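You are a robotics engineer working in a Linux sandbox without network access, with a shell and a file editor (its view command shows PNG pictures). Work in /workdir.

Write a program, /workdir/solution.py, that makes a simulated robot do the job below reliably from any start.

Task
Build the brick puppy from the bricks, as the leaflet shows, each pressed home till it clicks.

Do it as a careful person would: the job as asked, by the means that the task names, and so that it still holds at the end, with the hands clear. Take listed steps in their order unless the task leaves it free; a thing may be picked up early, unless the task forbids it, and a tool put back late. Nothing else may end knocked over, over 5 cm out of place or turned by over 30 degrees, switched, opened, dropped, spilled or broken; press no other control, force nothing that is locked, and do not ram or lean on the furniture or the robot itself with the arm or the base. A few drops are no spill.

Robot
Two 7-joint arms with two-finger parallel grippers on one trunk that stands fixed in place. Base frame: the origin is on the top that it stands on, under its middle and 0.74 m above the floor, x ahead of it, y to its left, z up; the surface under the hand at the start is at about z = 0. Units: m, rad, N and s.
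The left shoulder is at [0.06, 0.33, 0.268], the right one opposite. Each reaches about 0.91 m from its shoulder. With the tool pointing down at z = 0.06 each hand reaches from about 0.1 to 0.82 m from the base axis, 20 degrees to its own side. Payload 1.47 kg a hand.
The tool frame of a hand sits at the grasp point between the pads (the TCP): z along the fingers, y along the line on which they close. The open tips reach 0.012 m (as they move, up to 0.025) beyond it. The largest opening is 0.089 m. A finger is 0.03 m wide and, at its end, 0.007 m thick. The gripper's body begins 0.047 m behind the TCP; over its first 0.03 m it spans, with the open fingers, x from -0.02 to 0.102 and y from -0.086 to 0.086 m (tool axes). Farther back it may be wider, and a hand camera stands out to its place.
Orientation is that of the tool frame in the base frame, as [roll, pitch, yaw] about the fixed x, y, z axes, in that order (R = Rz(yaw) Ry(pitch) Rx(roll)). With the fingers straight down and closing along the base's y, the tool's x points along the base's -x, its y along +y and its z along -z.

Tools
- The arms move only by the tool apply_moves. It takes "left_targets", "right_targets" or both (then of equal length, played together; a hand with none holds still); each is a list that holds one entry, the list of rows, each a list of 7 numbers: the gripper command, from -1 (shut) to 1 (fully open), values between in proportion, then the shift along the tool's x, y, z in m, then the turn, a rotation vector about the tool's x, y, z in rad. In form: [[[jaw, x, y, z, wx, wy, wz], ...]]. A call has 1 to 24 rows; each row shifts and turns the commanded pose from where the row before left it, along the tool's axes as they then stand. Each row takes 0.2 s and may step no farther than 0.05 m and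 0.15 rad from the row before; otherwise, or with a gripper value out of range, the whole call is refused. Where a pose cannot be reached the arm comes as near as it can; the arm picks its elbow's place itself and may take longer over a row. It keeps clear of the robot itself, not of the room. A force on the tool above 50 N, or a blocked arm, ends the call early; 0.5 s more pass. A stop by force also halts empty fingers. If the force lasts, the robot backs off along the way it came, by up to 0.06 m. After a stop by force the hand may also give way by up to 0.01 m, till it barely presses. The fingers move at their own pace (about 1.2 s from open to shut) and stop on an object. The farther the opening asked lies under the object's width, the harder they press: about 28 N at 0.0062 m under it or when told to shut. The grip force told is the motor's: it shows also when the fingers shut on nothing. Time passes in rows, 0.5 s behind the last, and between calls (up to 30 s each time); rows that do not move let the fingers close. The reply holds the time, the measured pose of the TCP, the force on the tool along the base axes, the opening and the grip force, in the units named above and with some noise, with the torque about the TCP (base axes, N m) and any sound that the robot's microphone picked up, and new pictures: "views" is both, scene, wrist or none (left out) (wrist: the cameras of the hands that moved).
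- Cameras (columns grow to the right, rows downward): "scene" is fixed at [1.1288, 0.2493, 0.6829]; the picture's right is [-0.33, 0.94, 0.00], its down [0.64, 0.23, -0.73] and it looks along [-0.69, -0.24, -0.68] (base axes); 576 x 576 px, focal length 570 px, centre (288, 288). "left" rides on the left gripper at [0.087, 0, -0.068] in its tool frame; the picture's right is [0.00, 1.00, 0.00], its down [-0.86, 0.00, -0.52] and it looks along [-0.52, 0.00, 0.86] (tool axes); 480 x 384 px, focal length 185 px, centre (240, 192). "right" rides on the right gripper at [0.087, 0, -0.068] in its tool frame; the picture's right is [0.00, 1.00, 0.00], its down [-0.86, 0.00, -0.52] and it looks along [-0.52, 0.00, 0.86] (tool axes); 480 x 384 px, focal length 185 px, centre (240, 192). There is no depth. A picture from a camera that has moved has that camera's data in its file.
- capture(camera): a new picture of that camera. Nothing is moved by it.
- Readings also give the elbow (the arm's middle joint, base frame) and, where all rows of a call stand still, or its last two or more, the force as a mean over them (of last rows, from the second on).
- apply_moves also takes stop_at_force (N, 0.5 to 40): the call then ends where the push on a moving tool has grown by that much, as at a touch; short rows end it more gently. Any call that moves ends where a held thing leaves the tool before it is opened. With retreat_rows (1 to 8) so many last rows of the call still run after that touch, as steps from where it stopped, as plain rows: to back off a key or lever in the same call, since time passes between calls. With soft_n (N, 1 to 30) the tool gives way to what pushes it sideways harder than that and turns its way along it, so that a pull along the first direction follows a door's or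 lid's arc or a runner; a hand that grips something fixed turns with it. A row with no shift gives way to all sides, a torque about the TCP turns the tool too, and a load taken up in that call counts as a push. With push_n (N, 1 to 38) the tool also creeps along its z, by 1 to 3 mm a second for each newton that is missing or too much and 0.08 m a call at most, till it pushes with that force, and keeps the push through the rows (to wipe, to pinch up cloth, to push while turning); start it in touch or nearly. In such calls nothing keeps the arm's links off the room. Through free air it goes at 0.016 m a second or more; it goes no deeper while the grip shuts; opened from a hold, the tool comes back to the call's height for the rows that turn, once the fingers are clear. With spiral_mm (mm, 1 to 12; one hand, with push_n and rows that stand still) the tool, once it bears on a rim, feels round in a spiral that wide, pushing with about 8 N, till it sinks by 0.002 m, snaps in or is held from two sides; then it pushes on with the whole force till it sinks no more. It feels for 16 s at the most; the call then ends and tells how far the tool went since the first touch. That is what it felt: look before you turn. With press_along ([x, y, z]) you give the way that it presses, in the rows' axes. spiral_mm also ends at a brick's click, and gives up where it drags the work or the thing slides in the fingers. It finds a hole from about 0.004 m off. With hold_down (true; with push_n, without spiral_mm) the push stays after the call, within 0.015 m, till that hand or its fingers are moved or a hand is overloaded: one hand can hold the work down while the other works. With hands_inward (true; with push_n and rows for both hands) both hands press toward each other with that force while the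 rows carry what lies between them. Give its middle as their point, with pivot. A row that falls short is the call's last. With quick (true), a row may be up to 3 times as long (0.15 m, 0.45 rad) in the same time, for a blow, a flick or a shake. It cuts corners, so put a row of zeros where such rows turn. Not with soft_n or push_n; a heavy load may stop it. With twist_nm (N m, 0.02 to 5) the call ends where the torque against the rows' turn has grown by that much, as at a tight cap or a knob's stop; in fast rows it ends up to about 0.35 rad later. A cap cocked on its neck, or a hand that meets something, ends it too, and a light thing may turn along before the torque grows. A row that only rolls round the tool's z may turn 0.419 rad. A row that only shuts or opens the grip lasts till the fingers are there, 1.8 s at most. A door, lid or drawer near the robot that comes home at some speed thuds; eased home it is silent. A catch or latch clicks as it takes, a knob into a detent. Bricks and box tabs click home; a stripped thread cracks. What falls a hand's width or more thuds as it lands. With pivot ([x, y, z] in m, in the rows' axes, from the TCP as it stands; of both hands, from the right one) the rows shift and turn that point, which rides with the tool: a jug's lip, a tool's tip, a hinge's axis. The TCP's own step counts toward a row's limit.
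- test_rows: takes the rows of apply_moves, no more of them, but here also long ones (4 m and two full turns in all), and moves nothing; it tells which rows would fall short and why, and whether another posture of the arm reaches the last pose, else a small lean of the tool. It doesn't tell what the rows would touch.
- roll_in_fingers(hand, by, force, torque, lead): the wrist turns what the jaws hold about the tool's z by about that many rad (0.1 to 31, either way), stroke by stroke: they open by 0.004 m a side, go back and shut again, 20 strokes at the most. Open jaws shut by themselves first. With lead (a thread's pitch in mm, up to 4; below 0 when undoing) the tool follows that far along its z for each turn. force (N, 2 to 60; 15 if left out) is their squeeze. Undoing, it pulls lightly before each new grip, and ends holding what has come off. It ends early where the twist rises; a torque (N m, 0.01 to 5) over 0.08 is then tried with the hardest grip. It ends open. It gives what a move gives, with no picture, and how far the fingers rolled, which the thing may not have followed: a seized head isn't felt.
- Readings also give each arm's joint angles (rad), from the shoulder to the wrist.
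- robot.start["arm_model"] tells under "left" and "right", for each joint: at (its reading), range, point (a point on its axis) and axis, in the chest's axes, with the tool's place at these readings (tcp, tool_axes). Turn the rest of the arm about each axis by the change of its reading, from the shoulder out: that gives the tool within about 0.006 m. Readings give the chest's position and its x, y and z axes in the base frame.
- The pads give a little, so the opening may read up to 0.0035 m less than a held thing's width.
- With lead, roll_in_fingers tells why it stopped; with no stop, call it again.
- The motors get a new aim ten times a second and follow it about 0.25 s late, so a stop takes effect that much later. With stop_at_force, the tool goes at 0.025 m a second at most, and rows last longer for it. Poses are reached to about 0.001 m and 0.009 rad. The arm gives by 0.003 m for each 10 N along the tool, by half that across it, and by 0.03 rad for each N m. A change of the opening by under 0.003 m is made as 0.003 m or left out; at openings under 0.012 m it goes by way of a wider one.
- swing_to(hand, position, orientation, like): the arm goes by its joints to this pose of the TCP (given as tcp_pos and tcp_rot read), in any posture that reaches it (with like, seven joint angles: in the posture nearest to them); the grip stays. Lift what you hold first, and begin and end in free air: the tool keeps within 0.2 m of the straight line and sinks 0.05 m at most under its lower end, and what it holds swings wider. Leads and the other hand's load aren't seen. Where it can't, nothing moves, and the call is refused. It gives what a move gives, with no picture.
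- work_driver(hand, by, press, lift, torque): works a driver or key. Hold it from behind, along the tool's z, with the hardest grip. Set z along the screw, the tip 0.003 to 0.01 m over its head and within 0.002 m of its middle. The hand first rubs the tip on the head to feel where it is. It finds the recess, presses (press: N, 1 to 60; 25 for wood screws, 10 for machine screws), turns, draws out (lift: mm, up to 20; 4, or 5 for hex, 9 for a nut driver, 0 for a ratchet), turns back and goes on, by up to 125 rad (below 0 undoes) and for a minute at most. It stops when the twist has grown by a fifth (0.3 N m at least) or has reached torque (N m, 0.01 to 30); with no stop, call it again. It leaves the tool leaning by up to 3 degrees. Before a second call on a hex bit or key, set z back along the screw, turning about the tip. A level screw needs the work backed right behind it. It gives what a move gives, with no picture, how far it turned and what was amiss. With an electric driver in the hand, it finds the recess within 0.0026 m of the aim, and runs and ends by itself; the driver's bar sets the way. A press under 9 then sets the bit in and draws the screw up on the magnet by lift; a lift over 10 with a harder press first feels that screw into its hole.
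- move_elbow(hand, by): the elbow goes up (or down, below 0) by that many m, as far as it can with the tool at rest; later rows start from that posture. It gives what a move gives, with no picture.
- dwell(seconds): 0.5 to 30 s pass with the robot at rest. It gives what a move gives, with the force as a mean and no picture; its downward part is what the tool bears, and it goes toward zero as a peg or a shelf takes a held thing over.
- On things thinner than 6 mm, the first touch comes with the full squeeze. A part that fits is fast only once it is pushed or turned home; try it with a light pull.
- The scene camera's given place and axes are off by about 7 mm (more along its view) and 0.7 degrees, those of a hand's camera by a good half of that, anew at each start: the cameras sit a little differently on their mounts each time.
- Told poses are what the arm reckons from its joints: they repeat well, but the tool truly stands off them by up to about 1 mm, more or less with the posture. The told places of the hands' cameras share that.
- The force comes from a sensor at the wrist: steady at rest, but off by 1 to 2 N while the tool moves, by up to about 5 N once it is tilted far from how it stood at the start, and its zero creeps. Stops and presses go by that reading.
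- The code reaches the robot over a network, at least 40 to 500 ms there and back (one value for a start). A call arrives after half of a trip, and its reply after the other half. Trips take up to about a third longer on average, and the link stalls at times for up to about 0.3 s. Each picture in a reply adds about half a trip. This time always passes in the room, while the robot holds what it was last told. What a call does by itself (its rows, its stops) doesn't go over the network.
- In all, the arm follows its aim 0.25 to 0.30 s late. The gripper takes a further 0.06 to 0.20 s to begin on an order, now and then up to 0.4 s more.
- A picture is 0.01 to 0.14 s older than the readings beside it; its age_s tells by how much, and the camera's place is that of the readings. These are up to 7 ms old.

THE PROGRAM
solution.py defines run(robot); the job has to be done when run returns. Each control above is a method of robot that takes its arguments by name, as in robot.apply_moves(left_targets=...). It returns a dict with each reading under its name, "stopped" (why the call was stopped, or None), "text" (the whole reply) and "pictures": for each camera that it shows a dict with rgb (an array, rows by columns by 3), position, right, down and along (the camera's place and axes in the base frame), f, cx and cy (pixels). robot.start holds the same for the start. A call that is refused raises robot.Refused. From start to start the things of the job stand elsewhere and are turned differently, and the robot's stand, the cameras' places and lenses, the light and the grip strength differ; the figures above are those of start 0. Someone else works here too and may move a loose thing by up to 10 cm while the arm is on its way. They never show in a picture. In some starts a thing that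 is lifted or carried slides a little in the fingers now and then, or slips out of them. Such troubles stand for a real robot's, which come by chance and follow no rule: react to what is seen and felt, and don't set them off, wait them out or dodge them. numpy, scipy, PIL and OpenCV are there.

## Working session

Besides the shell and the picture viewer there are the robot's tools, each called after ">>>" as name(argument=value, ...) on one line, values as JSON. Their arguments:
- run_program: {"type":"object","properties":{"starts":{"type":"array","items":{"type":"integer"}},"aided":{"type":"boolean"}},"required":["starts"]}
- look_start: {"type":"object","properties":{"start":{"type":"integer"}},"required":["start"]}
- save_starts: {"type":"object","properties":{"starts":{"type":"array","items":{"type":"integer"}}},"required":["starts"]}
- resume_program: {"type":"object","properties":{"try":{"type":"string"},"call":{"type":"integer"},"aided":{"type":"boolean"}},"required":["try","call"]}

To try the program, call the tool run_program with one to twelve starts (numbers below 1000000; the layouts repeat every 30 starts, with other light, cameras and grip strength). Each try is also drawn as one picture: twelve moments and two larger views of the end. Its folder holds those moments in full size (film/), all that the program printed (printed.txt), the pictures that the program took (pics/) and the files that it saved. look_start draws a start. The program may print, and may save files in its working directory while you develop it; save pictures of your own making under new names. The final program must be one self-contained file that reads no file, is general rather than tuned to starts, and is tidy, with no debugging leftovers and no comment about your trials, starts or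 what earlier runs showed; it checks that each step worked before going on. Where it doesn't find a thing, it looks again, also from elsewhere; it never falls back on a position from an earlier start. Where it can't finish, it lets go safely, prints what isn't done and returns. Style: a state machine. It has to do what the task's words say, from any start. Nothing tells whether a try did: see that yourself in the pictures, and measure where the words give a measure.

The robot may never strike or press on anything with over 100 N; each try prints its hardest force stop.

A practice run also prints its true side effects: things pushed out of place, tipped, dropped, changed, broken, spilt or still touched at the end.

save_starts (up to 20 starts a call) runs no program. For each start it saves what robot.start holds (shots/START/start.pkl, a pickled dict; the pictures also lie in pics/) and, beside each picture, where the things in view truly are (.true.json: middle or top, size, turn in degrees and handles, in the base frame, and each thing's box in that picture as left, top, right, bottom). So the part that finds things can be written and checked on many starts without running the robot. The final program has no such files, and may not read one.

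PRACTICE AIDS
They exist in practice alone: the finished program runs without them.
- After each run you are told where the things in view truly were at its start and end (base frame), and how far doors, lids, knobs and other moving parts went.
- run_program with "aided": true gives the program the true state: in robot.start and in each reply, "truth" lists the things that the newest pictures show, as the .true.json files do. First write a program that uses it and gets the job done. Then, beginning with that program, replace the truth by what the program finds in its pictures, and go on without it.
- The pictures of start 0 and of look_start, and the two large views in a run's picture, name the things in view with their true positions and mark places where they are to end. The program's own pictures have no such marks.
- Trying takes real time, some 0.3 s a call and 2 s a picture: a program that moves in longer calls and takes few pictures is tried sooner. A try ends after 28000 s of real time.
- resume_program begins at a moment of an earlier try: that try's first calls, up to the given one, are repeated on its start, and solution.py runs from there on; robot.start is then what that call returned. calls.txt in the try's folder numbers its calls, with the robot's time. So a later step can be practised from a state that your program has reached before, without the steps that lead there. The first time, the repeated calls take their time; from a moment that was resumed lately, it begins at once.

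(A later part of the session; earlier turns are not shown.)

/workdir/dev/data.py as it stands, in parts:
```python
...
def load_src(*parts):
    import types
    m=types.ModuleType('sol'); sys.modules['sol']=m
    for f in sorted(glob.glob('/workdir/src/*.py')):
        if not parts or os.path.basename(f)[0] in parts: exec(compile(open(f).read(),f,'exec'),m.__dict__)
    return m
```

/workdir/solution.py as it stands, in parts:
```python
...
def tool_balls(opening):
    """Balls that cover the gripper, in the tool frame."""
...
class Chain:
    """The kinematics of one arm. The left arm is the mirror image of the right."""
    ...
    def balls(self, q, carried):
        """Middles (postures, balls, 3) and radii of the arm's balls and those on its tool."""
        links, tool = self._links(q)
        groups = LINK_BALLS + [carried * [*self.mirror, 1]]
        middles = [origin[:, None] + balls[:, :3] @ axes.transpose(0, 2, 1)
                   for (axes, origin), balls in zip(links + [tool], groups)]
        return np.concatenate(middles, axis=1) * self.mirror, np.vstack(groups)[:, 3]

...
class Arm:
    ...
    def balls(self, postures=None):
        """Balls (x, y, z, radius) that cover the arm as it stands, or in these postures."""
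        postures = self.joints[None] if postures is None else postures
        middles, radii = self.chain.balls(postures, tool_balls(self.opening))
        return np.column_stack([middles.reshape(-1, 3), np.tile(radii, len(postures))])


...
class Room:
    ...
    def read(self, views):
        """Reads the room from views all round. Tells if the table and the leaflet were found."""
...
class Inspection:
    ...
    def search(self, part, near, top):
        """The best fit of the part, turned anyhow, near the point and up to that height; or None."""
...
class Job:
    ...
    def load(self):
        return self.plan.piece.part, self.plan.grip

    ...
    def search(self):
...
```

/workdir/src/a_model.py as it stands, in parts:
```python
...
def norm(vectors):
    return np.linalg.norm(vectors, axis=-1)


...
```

```bash
cd /workdir/dev; cp /tmp/final_v1.py ../solution.py; grep -n "leant\|passed its\|blocked" ../runs/031*/notes.txt | cut -c1-260; cat > t_hit.py <<'E'
from data import *
S=load_src('a','b')
for d in sorted(glob.glob('/workdir/runs/031*')+glob.glob('/workdir/runs/029*')):
    txt=open(d+'/notes.txt').read()
    m=re.search(r'ROOM .*?\[\(array\(\[(.*?)\]\), np.float64\((.*?)\)\)',txt); n=np.array(eval('['+m.group(1)+']')); edge=float(m.group(2))-0.035
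    log=[l for l in pickle.load(open(d+'/log.pkl','rb')) if l[0]!='note']; st=log[0][2]
    print(d[-14:],n,round(edge,4))
    prev=st; worst={}
    for c,(name,kw,r) in enumerate(log):
        if not isinstance(r,dict) or name!='swing_to':
            if isinstance(r,dict) and 'left_tcp_pos' in r: prev=r
            continue
        h=kw['hand']; ch=S.Chain(h,st['arm_model'][h]['range'])
        Q=np.linspace(prev[h+'_joint angles'],r[h+'_joint angles'],8); prev=r
        mid,rad=ch.balls(Q,S.tool_balls(0.046)); g=edge-mid[...,:2]@n-rad
        hit='leant' in r['text'] or r['stopped']
        k=np.argsort(g.min(0))[:4]
        if hit or (g.min()<-0.015 and c>25):
            print('  ','HIT' if hit else '   ',c,h[0],[(int(j),float(round(g[:,j].min(),3)),'z%.2f'%mid[g[:,j].argmin(),j,2]) for j in k if g[:,j].min()<0.01], np.round(np.array(r[h+'_joint angles'])-kw['like'],2) if hit else '')
E
python t_hit.py
```

```text
../runs/031_start10/notes.txt:120:  #70 swing left 189.4  [0.2856, 0.5408, 0.2973] F [-0.2, 0.2, 0.1] w 0.0456 ['stops so far: 1, the hardest at 50 N', 'stopped (left hand): the force on the tool passed its limit at 50 N (the readings are from after the stop);
../runs/031_start10/notes.txt:360:  #272 swing left 711.7  [0.2395, 0.5982, 0.1764] F [-9.3, -18.0, 11.4] w 0.0448 ['stops so far: 2, the hardest at 64 N', 'stopped (left hand): the force on the tool passed its limit at 64 N (the readings are from after the st
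../runs/031_start4/notes.txt:298:  #214 swing right 494.8  [-0.0769, -0.1379, 0.3411] F [-13.2, 11.8, -2.2] w 0.046 ['the right upper arm leant on something, up to 276 N', 'hardest press of base, trunk or arm so far: 269 N', 'stops so far: 1', 'stopped (right 
../runs/031_start4/notes.txt:299:  #215 swing right 496.7  [-0.0782, -0.1259, 0.3428] F [-0.1, 0.7, -0.5] w 0.046 ['the right upper arm leant on something, up to 104 N', 'hardest press of base, trunk or arm so far: 269 N', 'stops so far: 2', 'stopped (right ha
uns/029_start1 [-0.0175 -0.9998] 0.452
       34 r [(10, -0.04, 'z0.55'), (9, -0.008, 'z0.55'), (7, -0.004, 'z0.49'), (11, 0.004, 'z0.59')] 
       35 r [(10, -0.041, 'z0.55'), (9, -0.008, 'z0.55'), (11, -0.001, 'z0.59'), (7, 0.001, 'z0.48')] 
       69 r [(10, -0.017, 'z0.55'), (11, -0.011, 'z0.60'), (12, -0.001, 'z0.64')] 
       79 r [(30, -0.023, 'z0.36'), (19, -0.015, 'z0.56'), (18, -0.014, 'z0.56'), (11, -0.014, 'z0.60')] 
       80 r [(30, -0.023, 'z0.36'), (19, -0.015, 'z0.53'), (18, -0.014, 'z0.53'), (11, -0.008, 'z0.54')] 
       81 r [(30, -0.021, 'z0.32'), (19, -0.013, 'z0.49'), (18, -0.011, 'z0.50'), (11, -0.007, 'z0.53')] 
       171 r [(4, -0.025, 'z0.36'), (3, -0.012, 'z0.32'), (8, -0.001, 'z0.54'), (2, -0.001, 'z0.27')] 
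       172 r [(4, -0.033, 'z0.35'), (8, -0.025, 'z0.51'), (3, -0.017, 'z0.31'), (2, -0.002, 'z0.27')] 
       173 r [(4, -0.033, 'z0.35'), (8, -0.025, 'z0.51'), (3, -0.017, 'z0.31'), (2, -0.002, 'z0.27')] 
       174 r [(4, -0.025, 'z0.37'), (8, -0.017, 'z0.55'), (3, -0.012, 'z0.32'), (2, 0.001, 'z0.27')] 
       175 r [(4, -0.023, 'z0.37'), (8, -0.017, 'z0.55'), (3, -0.009, 'z0.32'), (2, 0.005, 'z0.27')] 
       176 r [(8, -0.022, 'z0.55'), (4, -0.019, 'z0.37'), (7, -0.014, 'z0.49'), (3, -0.006, 'z0.32')] 
       177 r [(10, -0.016, 'z0.56'), (7, -0.013, 'z0.49'), (8, -0.007, 'z0.55'), (6, 0.0, 'z0.43')] 
       178 r [(10, -0.016, 'z0.56'), (11, 0.001, 'z0.62')] 
       180 r [(42, -0.018, 'z0.40'), (19, -0.013, 'z0.59'), (30, -0.007, 'z0.43'), (24, -0.004, 'z0.42')] 
       184 r [(42, -0.018, 'z0.40'), (19, -0.013, 'z0.60'), (30, -0.007, 'z0.43'), (41, -0.004, 'z0.38')] 
       196 r [(10, -0.023, 'z0.48'), (11, -0.022, 'z0.49'), (12, -0.017, 'z0.51'), (18, -0.004, 'z0.42')] 
       197 r [(10, -0.023, 'z0.48'), (11, -0.022, 'z0.49'), (12, -0.017, 'z0.51'), (18, -0.004, 'z0.42')] 
       200 r [(10, -0.019, 'z0.50'), (11, -0.018, 'z0.53'), (12, -0.013, 'z0.56'), (30, -0.006, 'z0.39')] 
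       201 r [(10, -0.019, 'z0.50'), (11, -0.018, 'z0.53'), (12, -0.013, 'z0.56'), (30, -0.008, 'z0.38')] 
/029_start2127 [ 0.7102 -0.704 ] 0.6316
   HIT 64 r [(30, -0.015, 'z0.33')] [-0.04 -0.13 -0.   -0.11 -0.    0.25  0.  ]
       65 r [(30, -0.015, 'z0.33')] 
       82 r [(30, -0.018, 'z0.26')] 
       83 r [(30, -0.018, 'z0.26')] 
uns/029_start4 [ 0. -1.] 0.4725
       32 r [(10, -0.02, 'z0.56'), (9, 0.007, 'z0.55')] 
       33 r [(10, -0.028, 'z0.55'), (9, 0.006, 'z0.55'), (11, 0.008, 'z0.58')] 
       34 r [(10, -0.017, 'z0.51')] 
       38 r [(10, -0.017, 'z0.51')] 
       65 r [(53, -0.018, 'z0.23'), (52, -0.002, 'z0.21'), (25, -0.001, 'z0.25'), (19, 0.0, 'z0.43')] 
       66 r [(53, -0.018, 'z0.23'), (52, -0.002, 'z0.21'), (25, -0.001, 'z0.25'), (19, 0.0, 'z0.46')] 
       67 r [(53, -0.017, 'z0.35'), (19, -0.005, 'z0.55'), (52, -0.002, 'z0.33'), (25, -0.001, 'z0.37')] 
       68 r [(53, -0.017, 'z0.35'), (19, -0.005, 'z0.55'), (52, -0.002, 'z0.33'), (25, -0.001, 'z0.37')] 
       72 r [(53, -0.018, 'z0.23'), (52, -0.002, 'z0.21'), (25, -0.002, 'z0.25'), (27, 0.0, 'z0.29')] 
       74 r [(53, -0.018, 'z0.23'), (52, -0.003, 'z0.21'), (25, -0.002, 'z0.25'), (27, 0.0, 'z0.29')] 
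       82 r [(53, -0.018, 'z0.43'), (19, -0.014, 'z0.63'), (30, -0.01, 'z0.46'), (18, -0.007, 'z0.62')] 
       83 r [(53, -0.018, 'z0.43'), (19, -0.014, 'z0.63'), (18, -0.007, 'z0.62'), (52, -0.003, 'z0.41')] 
       130 r [(19, -0.017, 'z0.67'), (18, -0.014, 'z0.67'), (29, -0.008, 'z0.53'), (17, -0.006, 'z0.67')] 
       138 r [(19, -0.016, 'z0.67'), (18, -0.013, 'z0.67'), (29, -0.007, 'z0.53'), (17, -0.005, 'z0.67')] 
       172 r [(8, -0.024, 'z0.51'), (4, -0.017, 'z0.35'), (3, 0.003, 'z0.31'), (7, 0.003, 'z0.46')] 
       173 r [(8, -0.024, 'z0.51'), (4, -0.017, 'z0.35'), (3, 0.003, 'z0.31'), (7, 0.004, 'z0.45')] 
       174 r [(8, -0.022, 'z0.52'), (4, -0.016, 'z0.35'), (3, 0.003, 'z0.31'), (7, 0.006, 'z0.45')] 
       175 r [(8, -0.018, 'z0.54'), (4, -0.014, 'z0.36'), (7, -0.003, 'z0.48'), (3, 0.003, 'z0.31')] 
       196 r [(29, -0.024, 'z0.26'), (42, -0.023, 'z0.23'), (26, -0.016, 'z0.27'), (22, -0.016, 'z0.41')] 
       197 r [(29, -0.024, 'z0.26'), (42, -0.022, 'z0.21'), (26, -0.016, 'z0.27'), (22, -0.016, 'z0.41')] 
       199 r [(29, -0.026, 'z0.26'), (19, -0.024, 'z0.41'), (53, -0.022, 'z0.21'), (22, -0.017, 'z0.41')] 
       200 r [(29, -0.026, 'z0.26'), (19, -0.024, 'z0.41'), (53, -0.022, 'z0.21'), (22, -0.017, 'z0.41')] 
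       218 r [(8, -0.026, 'z0.48'), (4, -0.017, 'z0.34'), (3, -0.001, 'z0.30')] 
   HIT 219 r [(8, -0.026, 'z0.48'), (4, -0.017, 'z0.34'), (3, -0.001, 'z0.30')] [-0.14  0.16  0.02 -0.31  0.01  0.16 -0.11]
       223 r [(8, -0.024, 'z0.48'), (4, -0.016, 'z0.33'), (3, -0.001, 'z0.30')] 
       224 r [(8, -0.021, 'z0.51'), (4, -0.014, 'z0.35'), (3, 0.002, 'z0.31')] 
ns/031_start10 [0.7102 0.704 ] 0.6432
   HIT 70 l [(29, -0.004, 'z0.40')] [ 0.43 -0.04 -0.05 -0.02 -0.02  0.07  0.08]
   HIT 272 l [(42, -0.006, 'z0.22'), (41, 0.004, 'z0.20')] [ 0.13 -0.33 -0.09  0.04  0.24  0.11 -0.31]
ns/031_start20 [1.     0.0087] 0.782
/031_start2127 [ 0.7102 -0.704 ] 0.6319
       65 r [(30, -0.021, 'z0.26'), (31, 0.01, 'z0.28')] 
       66 r [(30, -0.021, 'z0.26'), (31, 0.01, 'z0.28')] 
       86 r [(30, -0.018, 'z0.26')] 
       92 r [(30, -0.018, 'z0.26')] 
       313 r [(53, -0.016, 'z0.15'), (29, -0.007, 'z0.20'), (52, -0.0, 'z0.13'), (30, -0.0, 'z0.18')] 
ns/031_start26 [-0.0175 -0.9998] 0.4601
       46 r [(19, -0.023, 'z0.67'), (18, -0.021, 'z0.67'), (17, -0.013, 'z0.67'), (29, -0.012, 'z0.53')] 
       56 r [(19, -0.023, 'z0.67'), (18, -0.02, 'z0.67'), (17, -0.013, 'z0.67'), (29, -0.013, 'z0.53')] 
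       122 r [(10, -0.017, 'z0.48'), (11, -0.012, 'z0.52'), (12, -0.003, 'z0.56')] 
       123 r [(10, -0.017, 'z0.48'), (11, -0.012, 'z0.52'), (12, -0.003, 'z0.56')] 
       124 r [(19, -0.022, 'z0.67'), (18, -0.02, 'z0.67'), (42, -0.014, 'z0.48'), (17, -0.012, 'z0.67')] 
       145 r [(19, -0.022, 'z0.67'), (18, -0.019, 'z0.67'), (42, -0.014, 'z0.48'), (17, -0.012, 'z0.67')] 
       172 r [(19, -0.023, 'z0.68'), (18, -0.02, 'z0.67'), (42, -0.014, 'z0.48'), (17, -0.013, 'z0.67')] 
       177 r [(19, -0.023, 'z0.67'), (18, -0.02, 'z0.67'), (42, -0.015, 'z0.48'), (17, -0.013, 'z0.67')] 
       178 r [(19, -0.023, 'z0.67'), (18, -0.02, 'z0.67'), (42, -0.015, 'z0.48'), (17, -0.013, 'z0.67')] 
       179 r [(19, -0.023, 'z0.67'), (18, -0.02, 'z0.67'), (42, -0.015, 'z0.48'), (17, -0.013, 'z0.67')] 
       180 r [(19, -0.023, 'z0.67'), (18, -0.02, 'z0.67'), (42, -0.015, 'z0.48'), (17, -0.013, 'z0.67')] 
       181 r [(19, -0.023, 'z0.67'), (18, -0.02, 'z0.67'), (42, -0.015, 'z0.48'), (17, -0.013, 'z0.67')] 
       182 r [(19, -0.023, 'z0.67'), (18, -0.02, 'z0.67'), (42, -0.015, 'z0.48'), (17, -0.013, 'z0.67')] 
       195 r [(19, -0.023, 'z0.67'), (30, -0.02, 'z0.50'), (18, -0.02, 'z0.67'), (42, -0.015, 'z0.48')] 
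       196 r [(10, -0.015, 'z0.52'), (11, -0.011, 'z0.54'), (12, -0.003, 'z0.57')] 
       198 r [(10, -0.015, 'z0.52'), (11, -0.011, 'z0.55'), (12, -0.003, 'z0.57')] 
       199 r [(19, -0.022, 'z0.67'), (18, -0.019, 'z0.67'), (30, -0.019, 'z0.48'), (42, -0.014, 'z0.48')] 
uns/031_start4 [ 0.0131 -0.9999] 0.4798
       32 r [(10, -0.027, 'z0.55'), (9, -0.003, 'z0.54'), (7, 0.004, 'z0.47')] 
       33 r [(10, -0.037, 'z0.53'), (9, -0.007, 'z0.53'), (7, 0.004, 'z0.47')] 
       87 r [(53, -0.019, 'z0.43'), (19, -0.013, 'z0.63'), (18, -0.006, 'z0.62'), (52, -0.003, 'z0.41')] 
       93 r [(53, -0.018, 'z0.43'), (19, -0.013, 'z0.63'), (18, -0.005, 'z0.63'), (52, -0.003, 'z0.41')] 
       178 r [(42, -0.02, 'z0.44'), (19, -0.013, 'z0.64'), (30, -0.013, 'z0.47'), (24, -0.007, 'z0.46')] 
       179 r [(42, -0.021, 'z0.40'), (19, -0.013, 'z0.64'), (30, -0.013, 'z0.43'), (24, -0.008, 'z0.42')] 
       186 r [(42, -0.021, 'z0.40'), (30, -0.013, 'z0.43'), (19, -0.012, 'z0.60'), (24, -0.007, 'z0.42')] 
       187 r [(19, -0.017, 'z0.70'), (18, -0.012, 'z0.69'), (29, -0.008, 'z0.53'), (42, -0.005, 'z0.55')] 
       198 r [(19, -0.016, 'z0.67'), (18, -0.012, 'z0.67'), (29, -0.008, 'z0.53'), (17, -0.004, 'z0.67')] 
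       211 r [(8, -0.025, 'z0.54'), (7, -0.009, 'z0.47'), (4, -0.001, 'z0.36'), (9, 0.007, 'z0.54')] 
   HIT 214 r [(8, -0.068, 'z0.51'), (7, -0.042, 'z0.44'), (9, -0.038, 'z0.51'), (4, -0.014, 'z0.35')] [-0.04  0.18  0.03  0.17  0.03 -0.34 -0.04]
   HIT 215 r [(8, -0.068, 'z0.51'), (7, -0.042, 'z0.44'), (9, -0.038, 'z0.51'), (4, -0.014, 'z0.35')] [ 0.74 -0.07  0.02  0.15  0.01 -0.08  0.43]
       216 r [(8, -0.063, 'z0.51'), (7, -0.04, 'z0.45'), (9, -0.035, 'z0.51'), (10, -0.011, 'z0.52')] 
       217 r [(8, -0.06, 'z0.52'), (10, -0.054, 'z0.53'), (9, -0.047, 'z0.53'), (7, -0.045, 'z0.46')] 
       218 r [(10, -0.05, 'z0.54'), (9, -0.022, 'z0.54'), (11, -0.012, 'z0.58'), (7, -0.007, 'z0.47')] 
       230 r [(30, -0.025, 'z0.24')] 
       231 r [(30, -0.025, 'z0.24')] 
```

```bash
cd /workdir/dev; cat > t_dev.py <<'E'
from data import *
S=load_src('a','b')
log=[l for l in pickle.load(open('/workdir/runs/031_start4/log.pkl','rb')) if l[0]!='note']; st=log[0][2]
print(np.array(st['arm_model']['right']['range']).T)
for c in range(207,221):
    name,kw,r=log[c]
    if isinstance(r,dict): print(c,kw['hand'],'aim',np.round(kw['like'],2),'got',np.round(r[kw['hand']+'_joint angles'],2),np.round(kw['position'],2),r[kw['hand']+'_elbow'],r['time'],str(r['stopped'])[20:70])
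    else: print(c,r,np.round(kw['like'],2))
print(log[214][2]['text'][-600:])
# deviations of the reached posture from the aim, over many runs
rows=[]
for d in sorted(glob.glob('/workdir/runs/03[01]*')+glob.glob('/workdir/runs/029*')+glob.glob('/workdir/runs/02[56]*')):
    log=[l for l in pickle.load(open(d+'/log.pkl','rb')) if l[0]!='note']; st=log[0][2]
    for c,(name,kw,r) in enumerate(log):
        if name=='swing_to' and isinstance(r,dict) and not r['stopped']:
            h=kw['hand']; ch=S.Chain(h,st['arm_model'][h]['range']); q=np.array([kw['like'],r[h+'_joint angles']])
            mid,rad=ch.balls(q,S.tool_balls(0.046)); rows.append((S.norm(mid[0]-mid[1]).max(),d[-13:],c,h,q))
e=np.array([r[0] for r in rows]); print(len(e),np.percentile(e,[50,90,97,99,99.7,100]))
for r in sorted(rows,key=lambda r:-r[0])[:40]: print('%.3f'%r[0],r[1],r[2],r[3][0],r[4][0].round(2),(r[4][1]-r[4][0]).round(2))
E
python t_dev.py
```

```text
[[-3.0543 -2.0246 -3.0543 -0.0524 -3.0543 -1.6581 -3.0543]
 [ 3.0543  2.0595  3.0543  3.1591  3.0543  3.1067  3.0543]]
207 right aim [ 2.05 -0.43  0.09  1.67 -0.13  2.29  2.72] got [ 1.93 -0.44  0.16  1.68 -0.12  2.29  2.67] [-0.03 -0.15  0.48] [0.079, -0.4039, 0.556] 475.4 
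208 right aim [ 2.89 -0.47  0.12  2.05 -0.17  2.12  2.73] got [ 2.76 -0.48  0.22  2.05 -0.16  2.11  2.67] [-0.12 -0.27  0.38] [0.1399, -0.3739, 0.5509] 477.2 
209 right aim [ 2.71 -0.36  0.15  2.68 -0.23  1.36  2.74] got [ 2.59 -0.37  0.28  2.68 -0.2   1.35  2.71] [-0.11 -0.22  0.14] [0.102, -0.3729, 0.5601] 478.9 
210 right aim [ 2.76 -0.25  0.1   2.72 -0.27  1.22  2.8 ] got [ 2.67 -0.25  0.19  2.73 -0.25  1.21  2.79] [-0.11 -0.22  0.1 ] [0.0761, -0.3491, 0.5651] 480.0 
211 right aim [ 2.22 -0.63 -0.    2.62  0.    1.15 -0.11] got [ 2.17 -0.63  0.04  2.62  0.03  1.15 -0.14] [-0.12 -0.1   0.22] [0.131, -0.438, 0.5359] 484.3 
212 left aim [ 0.14  0.6  -0.01  1.46 -0.    1.08 -2.8 ] got [ 0.11  0.6   0.02  1.46 -0.02  1.08 -2.79] [0.68 0.25 0.14] [0.268, 0.3049, 0.4799] 486.2 
213 left aim [ 0.82  0.54  0.33  1.95  0.88  1.17 -2.37] got [ 0.78  0.55  0.37  1.95  0.86  1.16 -2.36] [ 0.11 -0.17  0.1 ] [0.1848, 0.1801, 0.493] 488.9 
214 right aim [ 2.17 -1.    0.    2.2   0.    1.94 -0.14] got [ 2.13 -0.82  0.03  2.38  0.03  1.6  -0.18] [-0.02 -0.21  0.42] [0.153, -0.4819, 0.5059] 494.8 : the arm was blocked (upper arm on something outs
215 right aim [ 1.35 -0.71  0.02  2.21  0.02  1.66 -0.64] got [ 2.1  -0.78  0.04  2.35  0.03  1.58 -0.21] [ 0.11 -0.08  0.38] [0.1437, -0.4781, 0.512] 496.7 : the arm was blocked (upper arm on something outs
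216 right aim [ 2.07 -0.75  0.05  2.22  0.04  1.68 -0.23] got [ 2.04 -0.75  0.07  2.22  0.05  1.68 -0.24] [-0.08 -0.13  0.38] [0.129, -0.476, 0.5181] 497.8 
217 right aim [ 1.02 -0.63  0.03  2.04  0.03  1.73 -0.12] got [ 0.99 -0.62  0.05  2.04  0.04  1.73 -0.14] [ 0.19 -0.09  0.42] [-0.0131, -0.4362, 0.536] 499.8 
218 right aim [ 0.   -0.5  -0.    1.87  0.    1.77  0.  ] got [ 0.   -0.5  -0.    1.87  0.    1.78  0.  ] [ 0.36 -0.33  0.45] [-0.035, -0.3299, 0.55] 502.0 
219 left aim [ 0.57  0.1   0.25  1.9   0.57  1.49 -2.51] got [ 0.55  0.1   0.27  1.9   0.57  1.49 -2.51] [ 0.26 -0.07  0.26] [0.1211, 0.276, 0.5541] 504.1 
220 left aim [ 0.36 -0.35  0.12  1.85  0.29  1.81 -2.65] got [ 0.39 -0.35  0.1   1.85  0.28  1.81 -2.65] [0.3  0.11 0.41] [0.0088, 0.3449, 0.5609] 505.7 
14, 2.328]
right_ft_force: [-13.2, 11.8, -2.2]
right_ft_torque: [-0.86, -1.32, 0.05]
right_grip_width: 0.046
right_grip_force: 0.1
right_joint angles: [2.131, -0.82, 0.031, 2.375, 0.028, 1.6, -0.175]
right_elbow: [0.153, -0.4819, 0.5059]
the right upper arm leant on something, up to 276 N
chest position: [-0.0003, 0.0004, 0.268]
chest axes: [[1.0, -0.0003, -0.0001], [0.0003, 1.0, -0.0005], [0.0001, 0.0005, 1.0]]
hardest press of base, trunk or arm so far: 269 N
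stops so far: 1
stopped (right hand): the arm was blocked (upper arm on something outside); the commanded pose is now the measured one
5563 [0.003  0.0104 0.018  0.0268 0.0327 0.5369]
0.537 /025_start116 456 l [-2.81 -1.37 -0.56  1.99 -0.79  2.31 -1.96] [ 2.71  0.17  1.2   0.04  1.49 -0.19  4.1 ]
0.529 /025_start116 392 l [ 0.95 -1.34  0.16  1.86  0.    2.71  1.53] [ 0.36  2.45  2.78  0.2  -0.07 -0.65 -2.96]
0.429 /025_start116 381 l [ 2.88 -1.19  0.24  1.98  0.    2.43  1.05] [-1.18  2.22  2.79  0.02  0.06 -0.08  1.88]
0.392 029_start2127 197 r [ 2.88 -1.35 -0.11  2.06  0.    2.35  0.68] [-1.57  0.18  0.02 -0.    0.01  0.01 -1.57]
0.046 /025_start123 361 l [ 1.13 -0.   -0.19  2.33  0.    0.81 -0.52] [-0.58 -0.    0.58  0.   -0.   -0.    0.01]
0.044 s/031_start20 181 r [ 2.9  -1.67 -1.03  3.1  -1.03  1.7   1.29] [-0.08  0.11  0.07  0.02  0.07 -0.11 -0.06]
0.043 s/031_start10 201 r [ 2.9  -1.67 -1.03  3.1  -1.03  1.7   1.3 ] [-0.08  0.11  0.06  0.01  0.06 -0.11 -0.07]
0.038 s/031_start20 121 l [ 2.44 -1.    0.    2.2   0.    1.94  2.76] [-0.15 -0.    0.05  0.    0.05  0.   -0.11]
0.038 031_start2127 274 r [-2.51 -1.23 -0.    2.58  0.    1.8  -2.11] [ 0.13 -0.01 -0.05  0.   -0.05  0.    0.1 ]
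0.037 /025_start117 868 r [1.22 0.02 0.   2.42 0.   0.7  1.19] [-0.47  0.    0.47  0.   -0.02 -0.    0.02]
0.037 ns/031_start4 249 r [-2.62 -1.22 -0.16  2.56 -0.16  1.79 -2.51] [ 0.12 -0.03 -0.05 -0.   -0.05  0.02  0.1 ]
0.036 030_start3007 468 r [1.24 0.01 0.   2.43 0.   0.7  2.62] [-0.46  0.    0.46  0.   -0.01 -0.    0.  ]
0.036 s/031_start10 170 l [ 2.25 -1.    0.    2.2   0.    1.94  2.81] [-0.15 -0.01  0.05  0.    0.04  0.   -0.1 ]
0.036 s/031_start10 132 l [ 2.45 -1.    0.    2.2   0.    1.94  2.76] [-0.15 -0.    0.05  0.    0.04  0.   -0.11]
0.035 s/031_start20 158 l [ 2.24 -1.    0.    2.2   0.    1.94  2.81] [-0.14 -0.01  0.04  0.    0.05 -0.   -0.1 ]
0.035 ns/031_start4 71 r [-2.41 -1.36 -0.02  2.2  -0.02  2.3  -1.76] [ 0.12 -0.01  0.    0.    0.    0.    0.12]
0.034 ns/031_start4 245 r [-2.89 -1.13 -0.23  2.64  0.    1.66 -2.33] [ 0.12 -0.03 -0.06  0.   -0.06  0.    0.09]
0.032 s/031_start20 204 r [ 0.19 -1.61 -1.03  3.08 -1.04  1.64  1.7 ] [-0.05  0.08  0.04  0.01  0.05 -0.08 -0.04]
0.032 031_start2127 206 l [ 2.43 -0.8   0.    1.8   0.    2.14  2.79] [-0.16 -0.    0.05  0.    0.04  0.   -0.1 ]
0.032 s/031_start20 116 l [ 2.44 -1.    0.    2.2   0.    1.94  1.91] [-0.13 -0.    0.04  0.    0.04 -0.   -0.09]
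0.032 ns/031_start4 70 r [-1.98 -1.19  0.21  2.05 -0.05  2.25 -1.7 ] [ 0.12  0.02 -0.01  0.   -0.01  0.01  0.11]
0.032 s/031_start26 108 l [ 2.45 -1.    0.    2.2   0.    1.94  1.91] [-0.13 -0.    0.04  0.    0.04  0.   -0.09]
0.032 030_start3005 151 r [ 1.11 -0.02 -0.15  2.45  0.    0.7  -0.59] [-0.4  -0.    0.4   0.    0.01 -0.   -0.  ]
0.031 031_start2127 276 r [-2.43 -1.24 -0.03  2.58 -0.03  1.8  -2.05] [ 0.11 -0.01 -0.04  0.   -0.04  0.    0.08]
0.031 s/031_start10 247 r [ 0.19 -1.61 -1.03  3.08 -1.04  1.64  1.71] [-0.06  0.08  0.04  0.01  0.04 -0.08 -0.04]
0.031 ns/031_start4 198 r [ 0.38  0.02 -0.06  1.15  0.    1.97  2.8 ] [-0.39 -0.    0.4   0.01 -0.01 -0.01  0.  ]
0.031 s/031_start20 95 l [ 1.52 -1.61 -1.03  3.08 -1.04  1.64 -0.1 ] [-0.06  0.08  0.04  0.01  0.04 -0.08 -0.04]
0.031 s/031_start26 114 l [ 2.37 -1.    0.    2.2   0.    1.94  1.96] [-0.13 -0.    0.04  0.    0.04 -0.   -0.09]
0.031 031_start2127 111 l [ 1.52 -1.61 -1.03  3.08 -1.04  1.64 -0.1 ] [-0.06  0.08  0.04  0.01  0.04 -0.08 -0.05]
0.031 ns/029_start4 104 l [ 1.52 -1.61 -1.03  3.08 -1.04  1.64 -0.11] [-0.05  0.08  0.04  0.01  0.04 -0.08 -0.04]
0.031 029_start2127 110 l [ 1.52 -1.61 -1.03  3.08 -1.04  1.64 -0.1 ] [-0.06  0.08  0.04  0.01  0.04 -0.08 -0.04]
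0.031 031_start2127 168 l [ 1.66 -1.    0.    2.2   0.    1.94  2.74] [-0.12 -0.    0.04  0.    0.04  0.   -0.09]
0.030 s/031_start20 180 r [ 2.25 -1.28 -0.79  2.97 -0.78  1.44  0.63] [-0.08  0.06  0.06  0.01  0.06 -0.06 -0.06]
0.030 /025_start116 685 l [-2.61 -1.    0.    2.2   0.    1.94 -1.3 ] [ 0.12 -0.   -0.04  0.   -0.04  0.    0.09]
0.030 /025_start118 188 l [ 0.81  0.03  0.    2.28  0.    0.83 -0.56] [-0.38  0.    0.38  0.   -0.01 -0.    0.  ]
0.030 s/031_start10 127 l [ 2.44 -1.    0.    2.2   0.    1.94  1.75] [-0.12 -0.    0.04  0.    0.04 -0.   -0.09]
0.030 029_start2127 212 l [ 2.72 -0.98 -0.02  2.35  0.    1.66  1.56] [-0.12 -0.01  0.06  0.01  0.06 -0.   -0.08]
0.030 s/031_start26 95 l [ 1.52 -1.61 -1.03  3.08 -1.04  1.64 -0.1 ] [-0.05  0.08  0.04  0.01  0.04 -0.08 -0.04]
0.030 ns/031_start4 105 l [ 1.52 -1.61 -1.03  3.08 -1.04  1.64 -0.11] [-0.05  0.08  0.03  0.01  0.04 -0.08 -0.04]
0.030 ns/029_start1 105 l [ 1.52 -1.61 -1.03  3.08 -1.04  1.64 -0.11] [-0.05  0.08  0.04  0.01  0.04 -0.08 -0.04]
```

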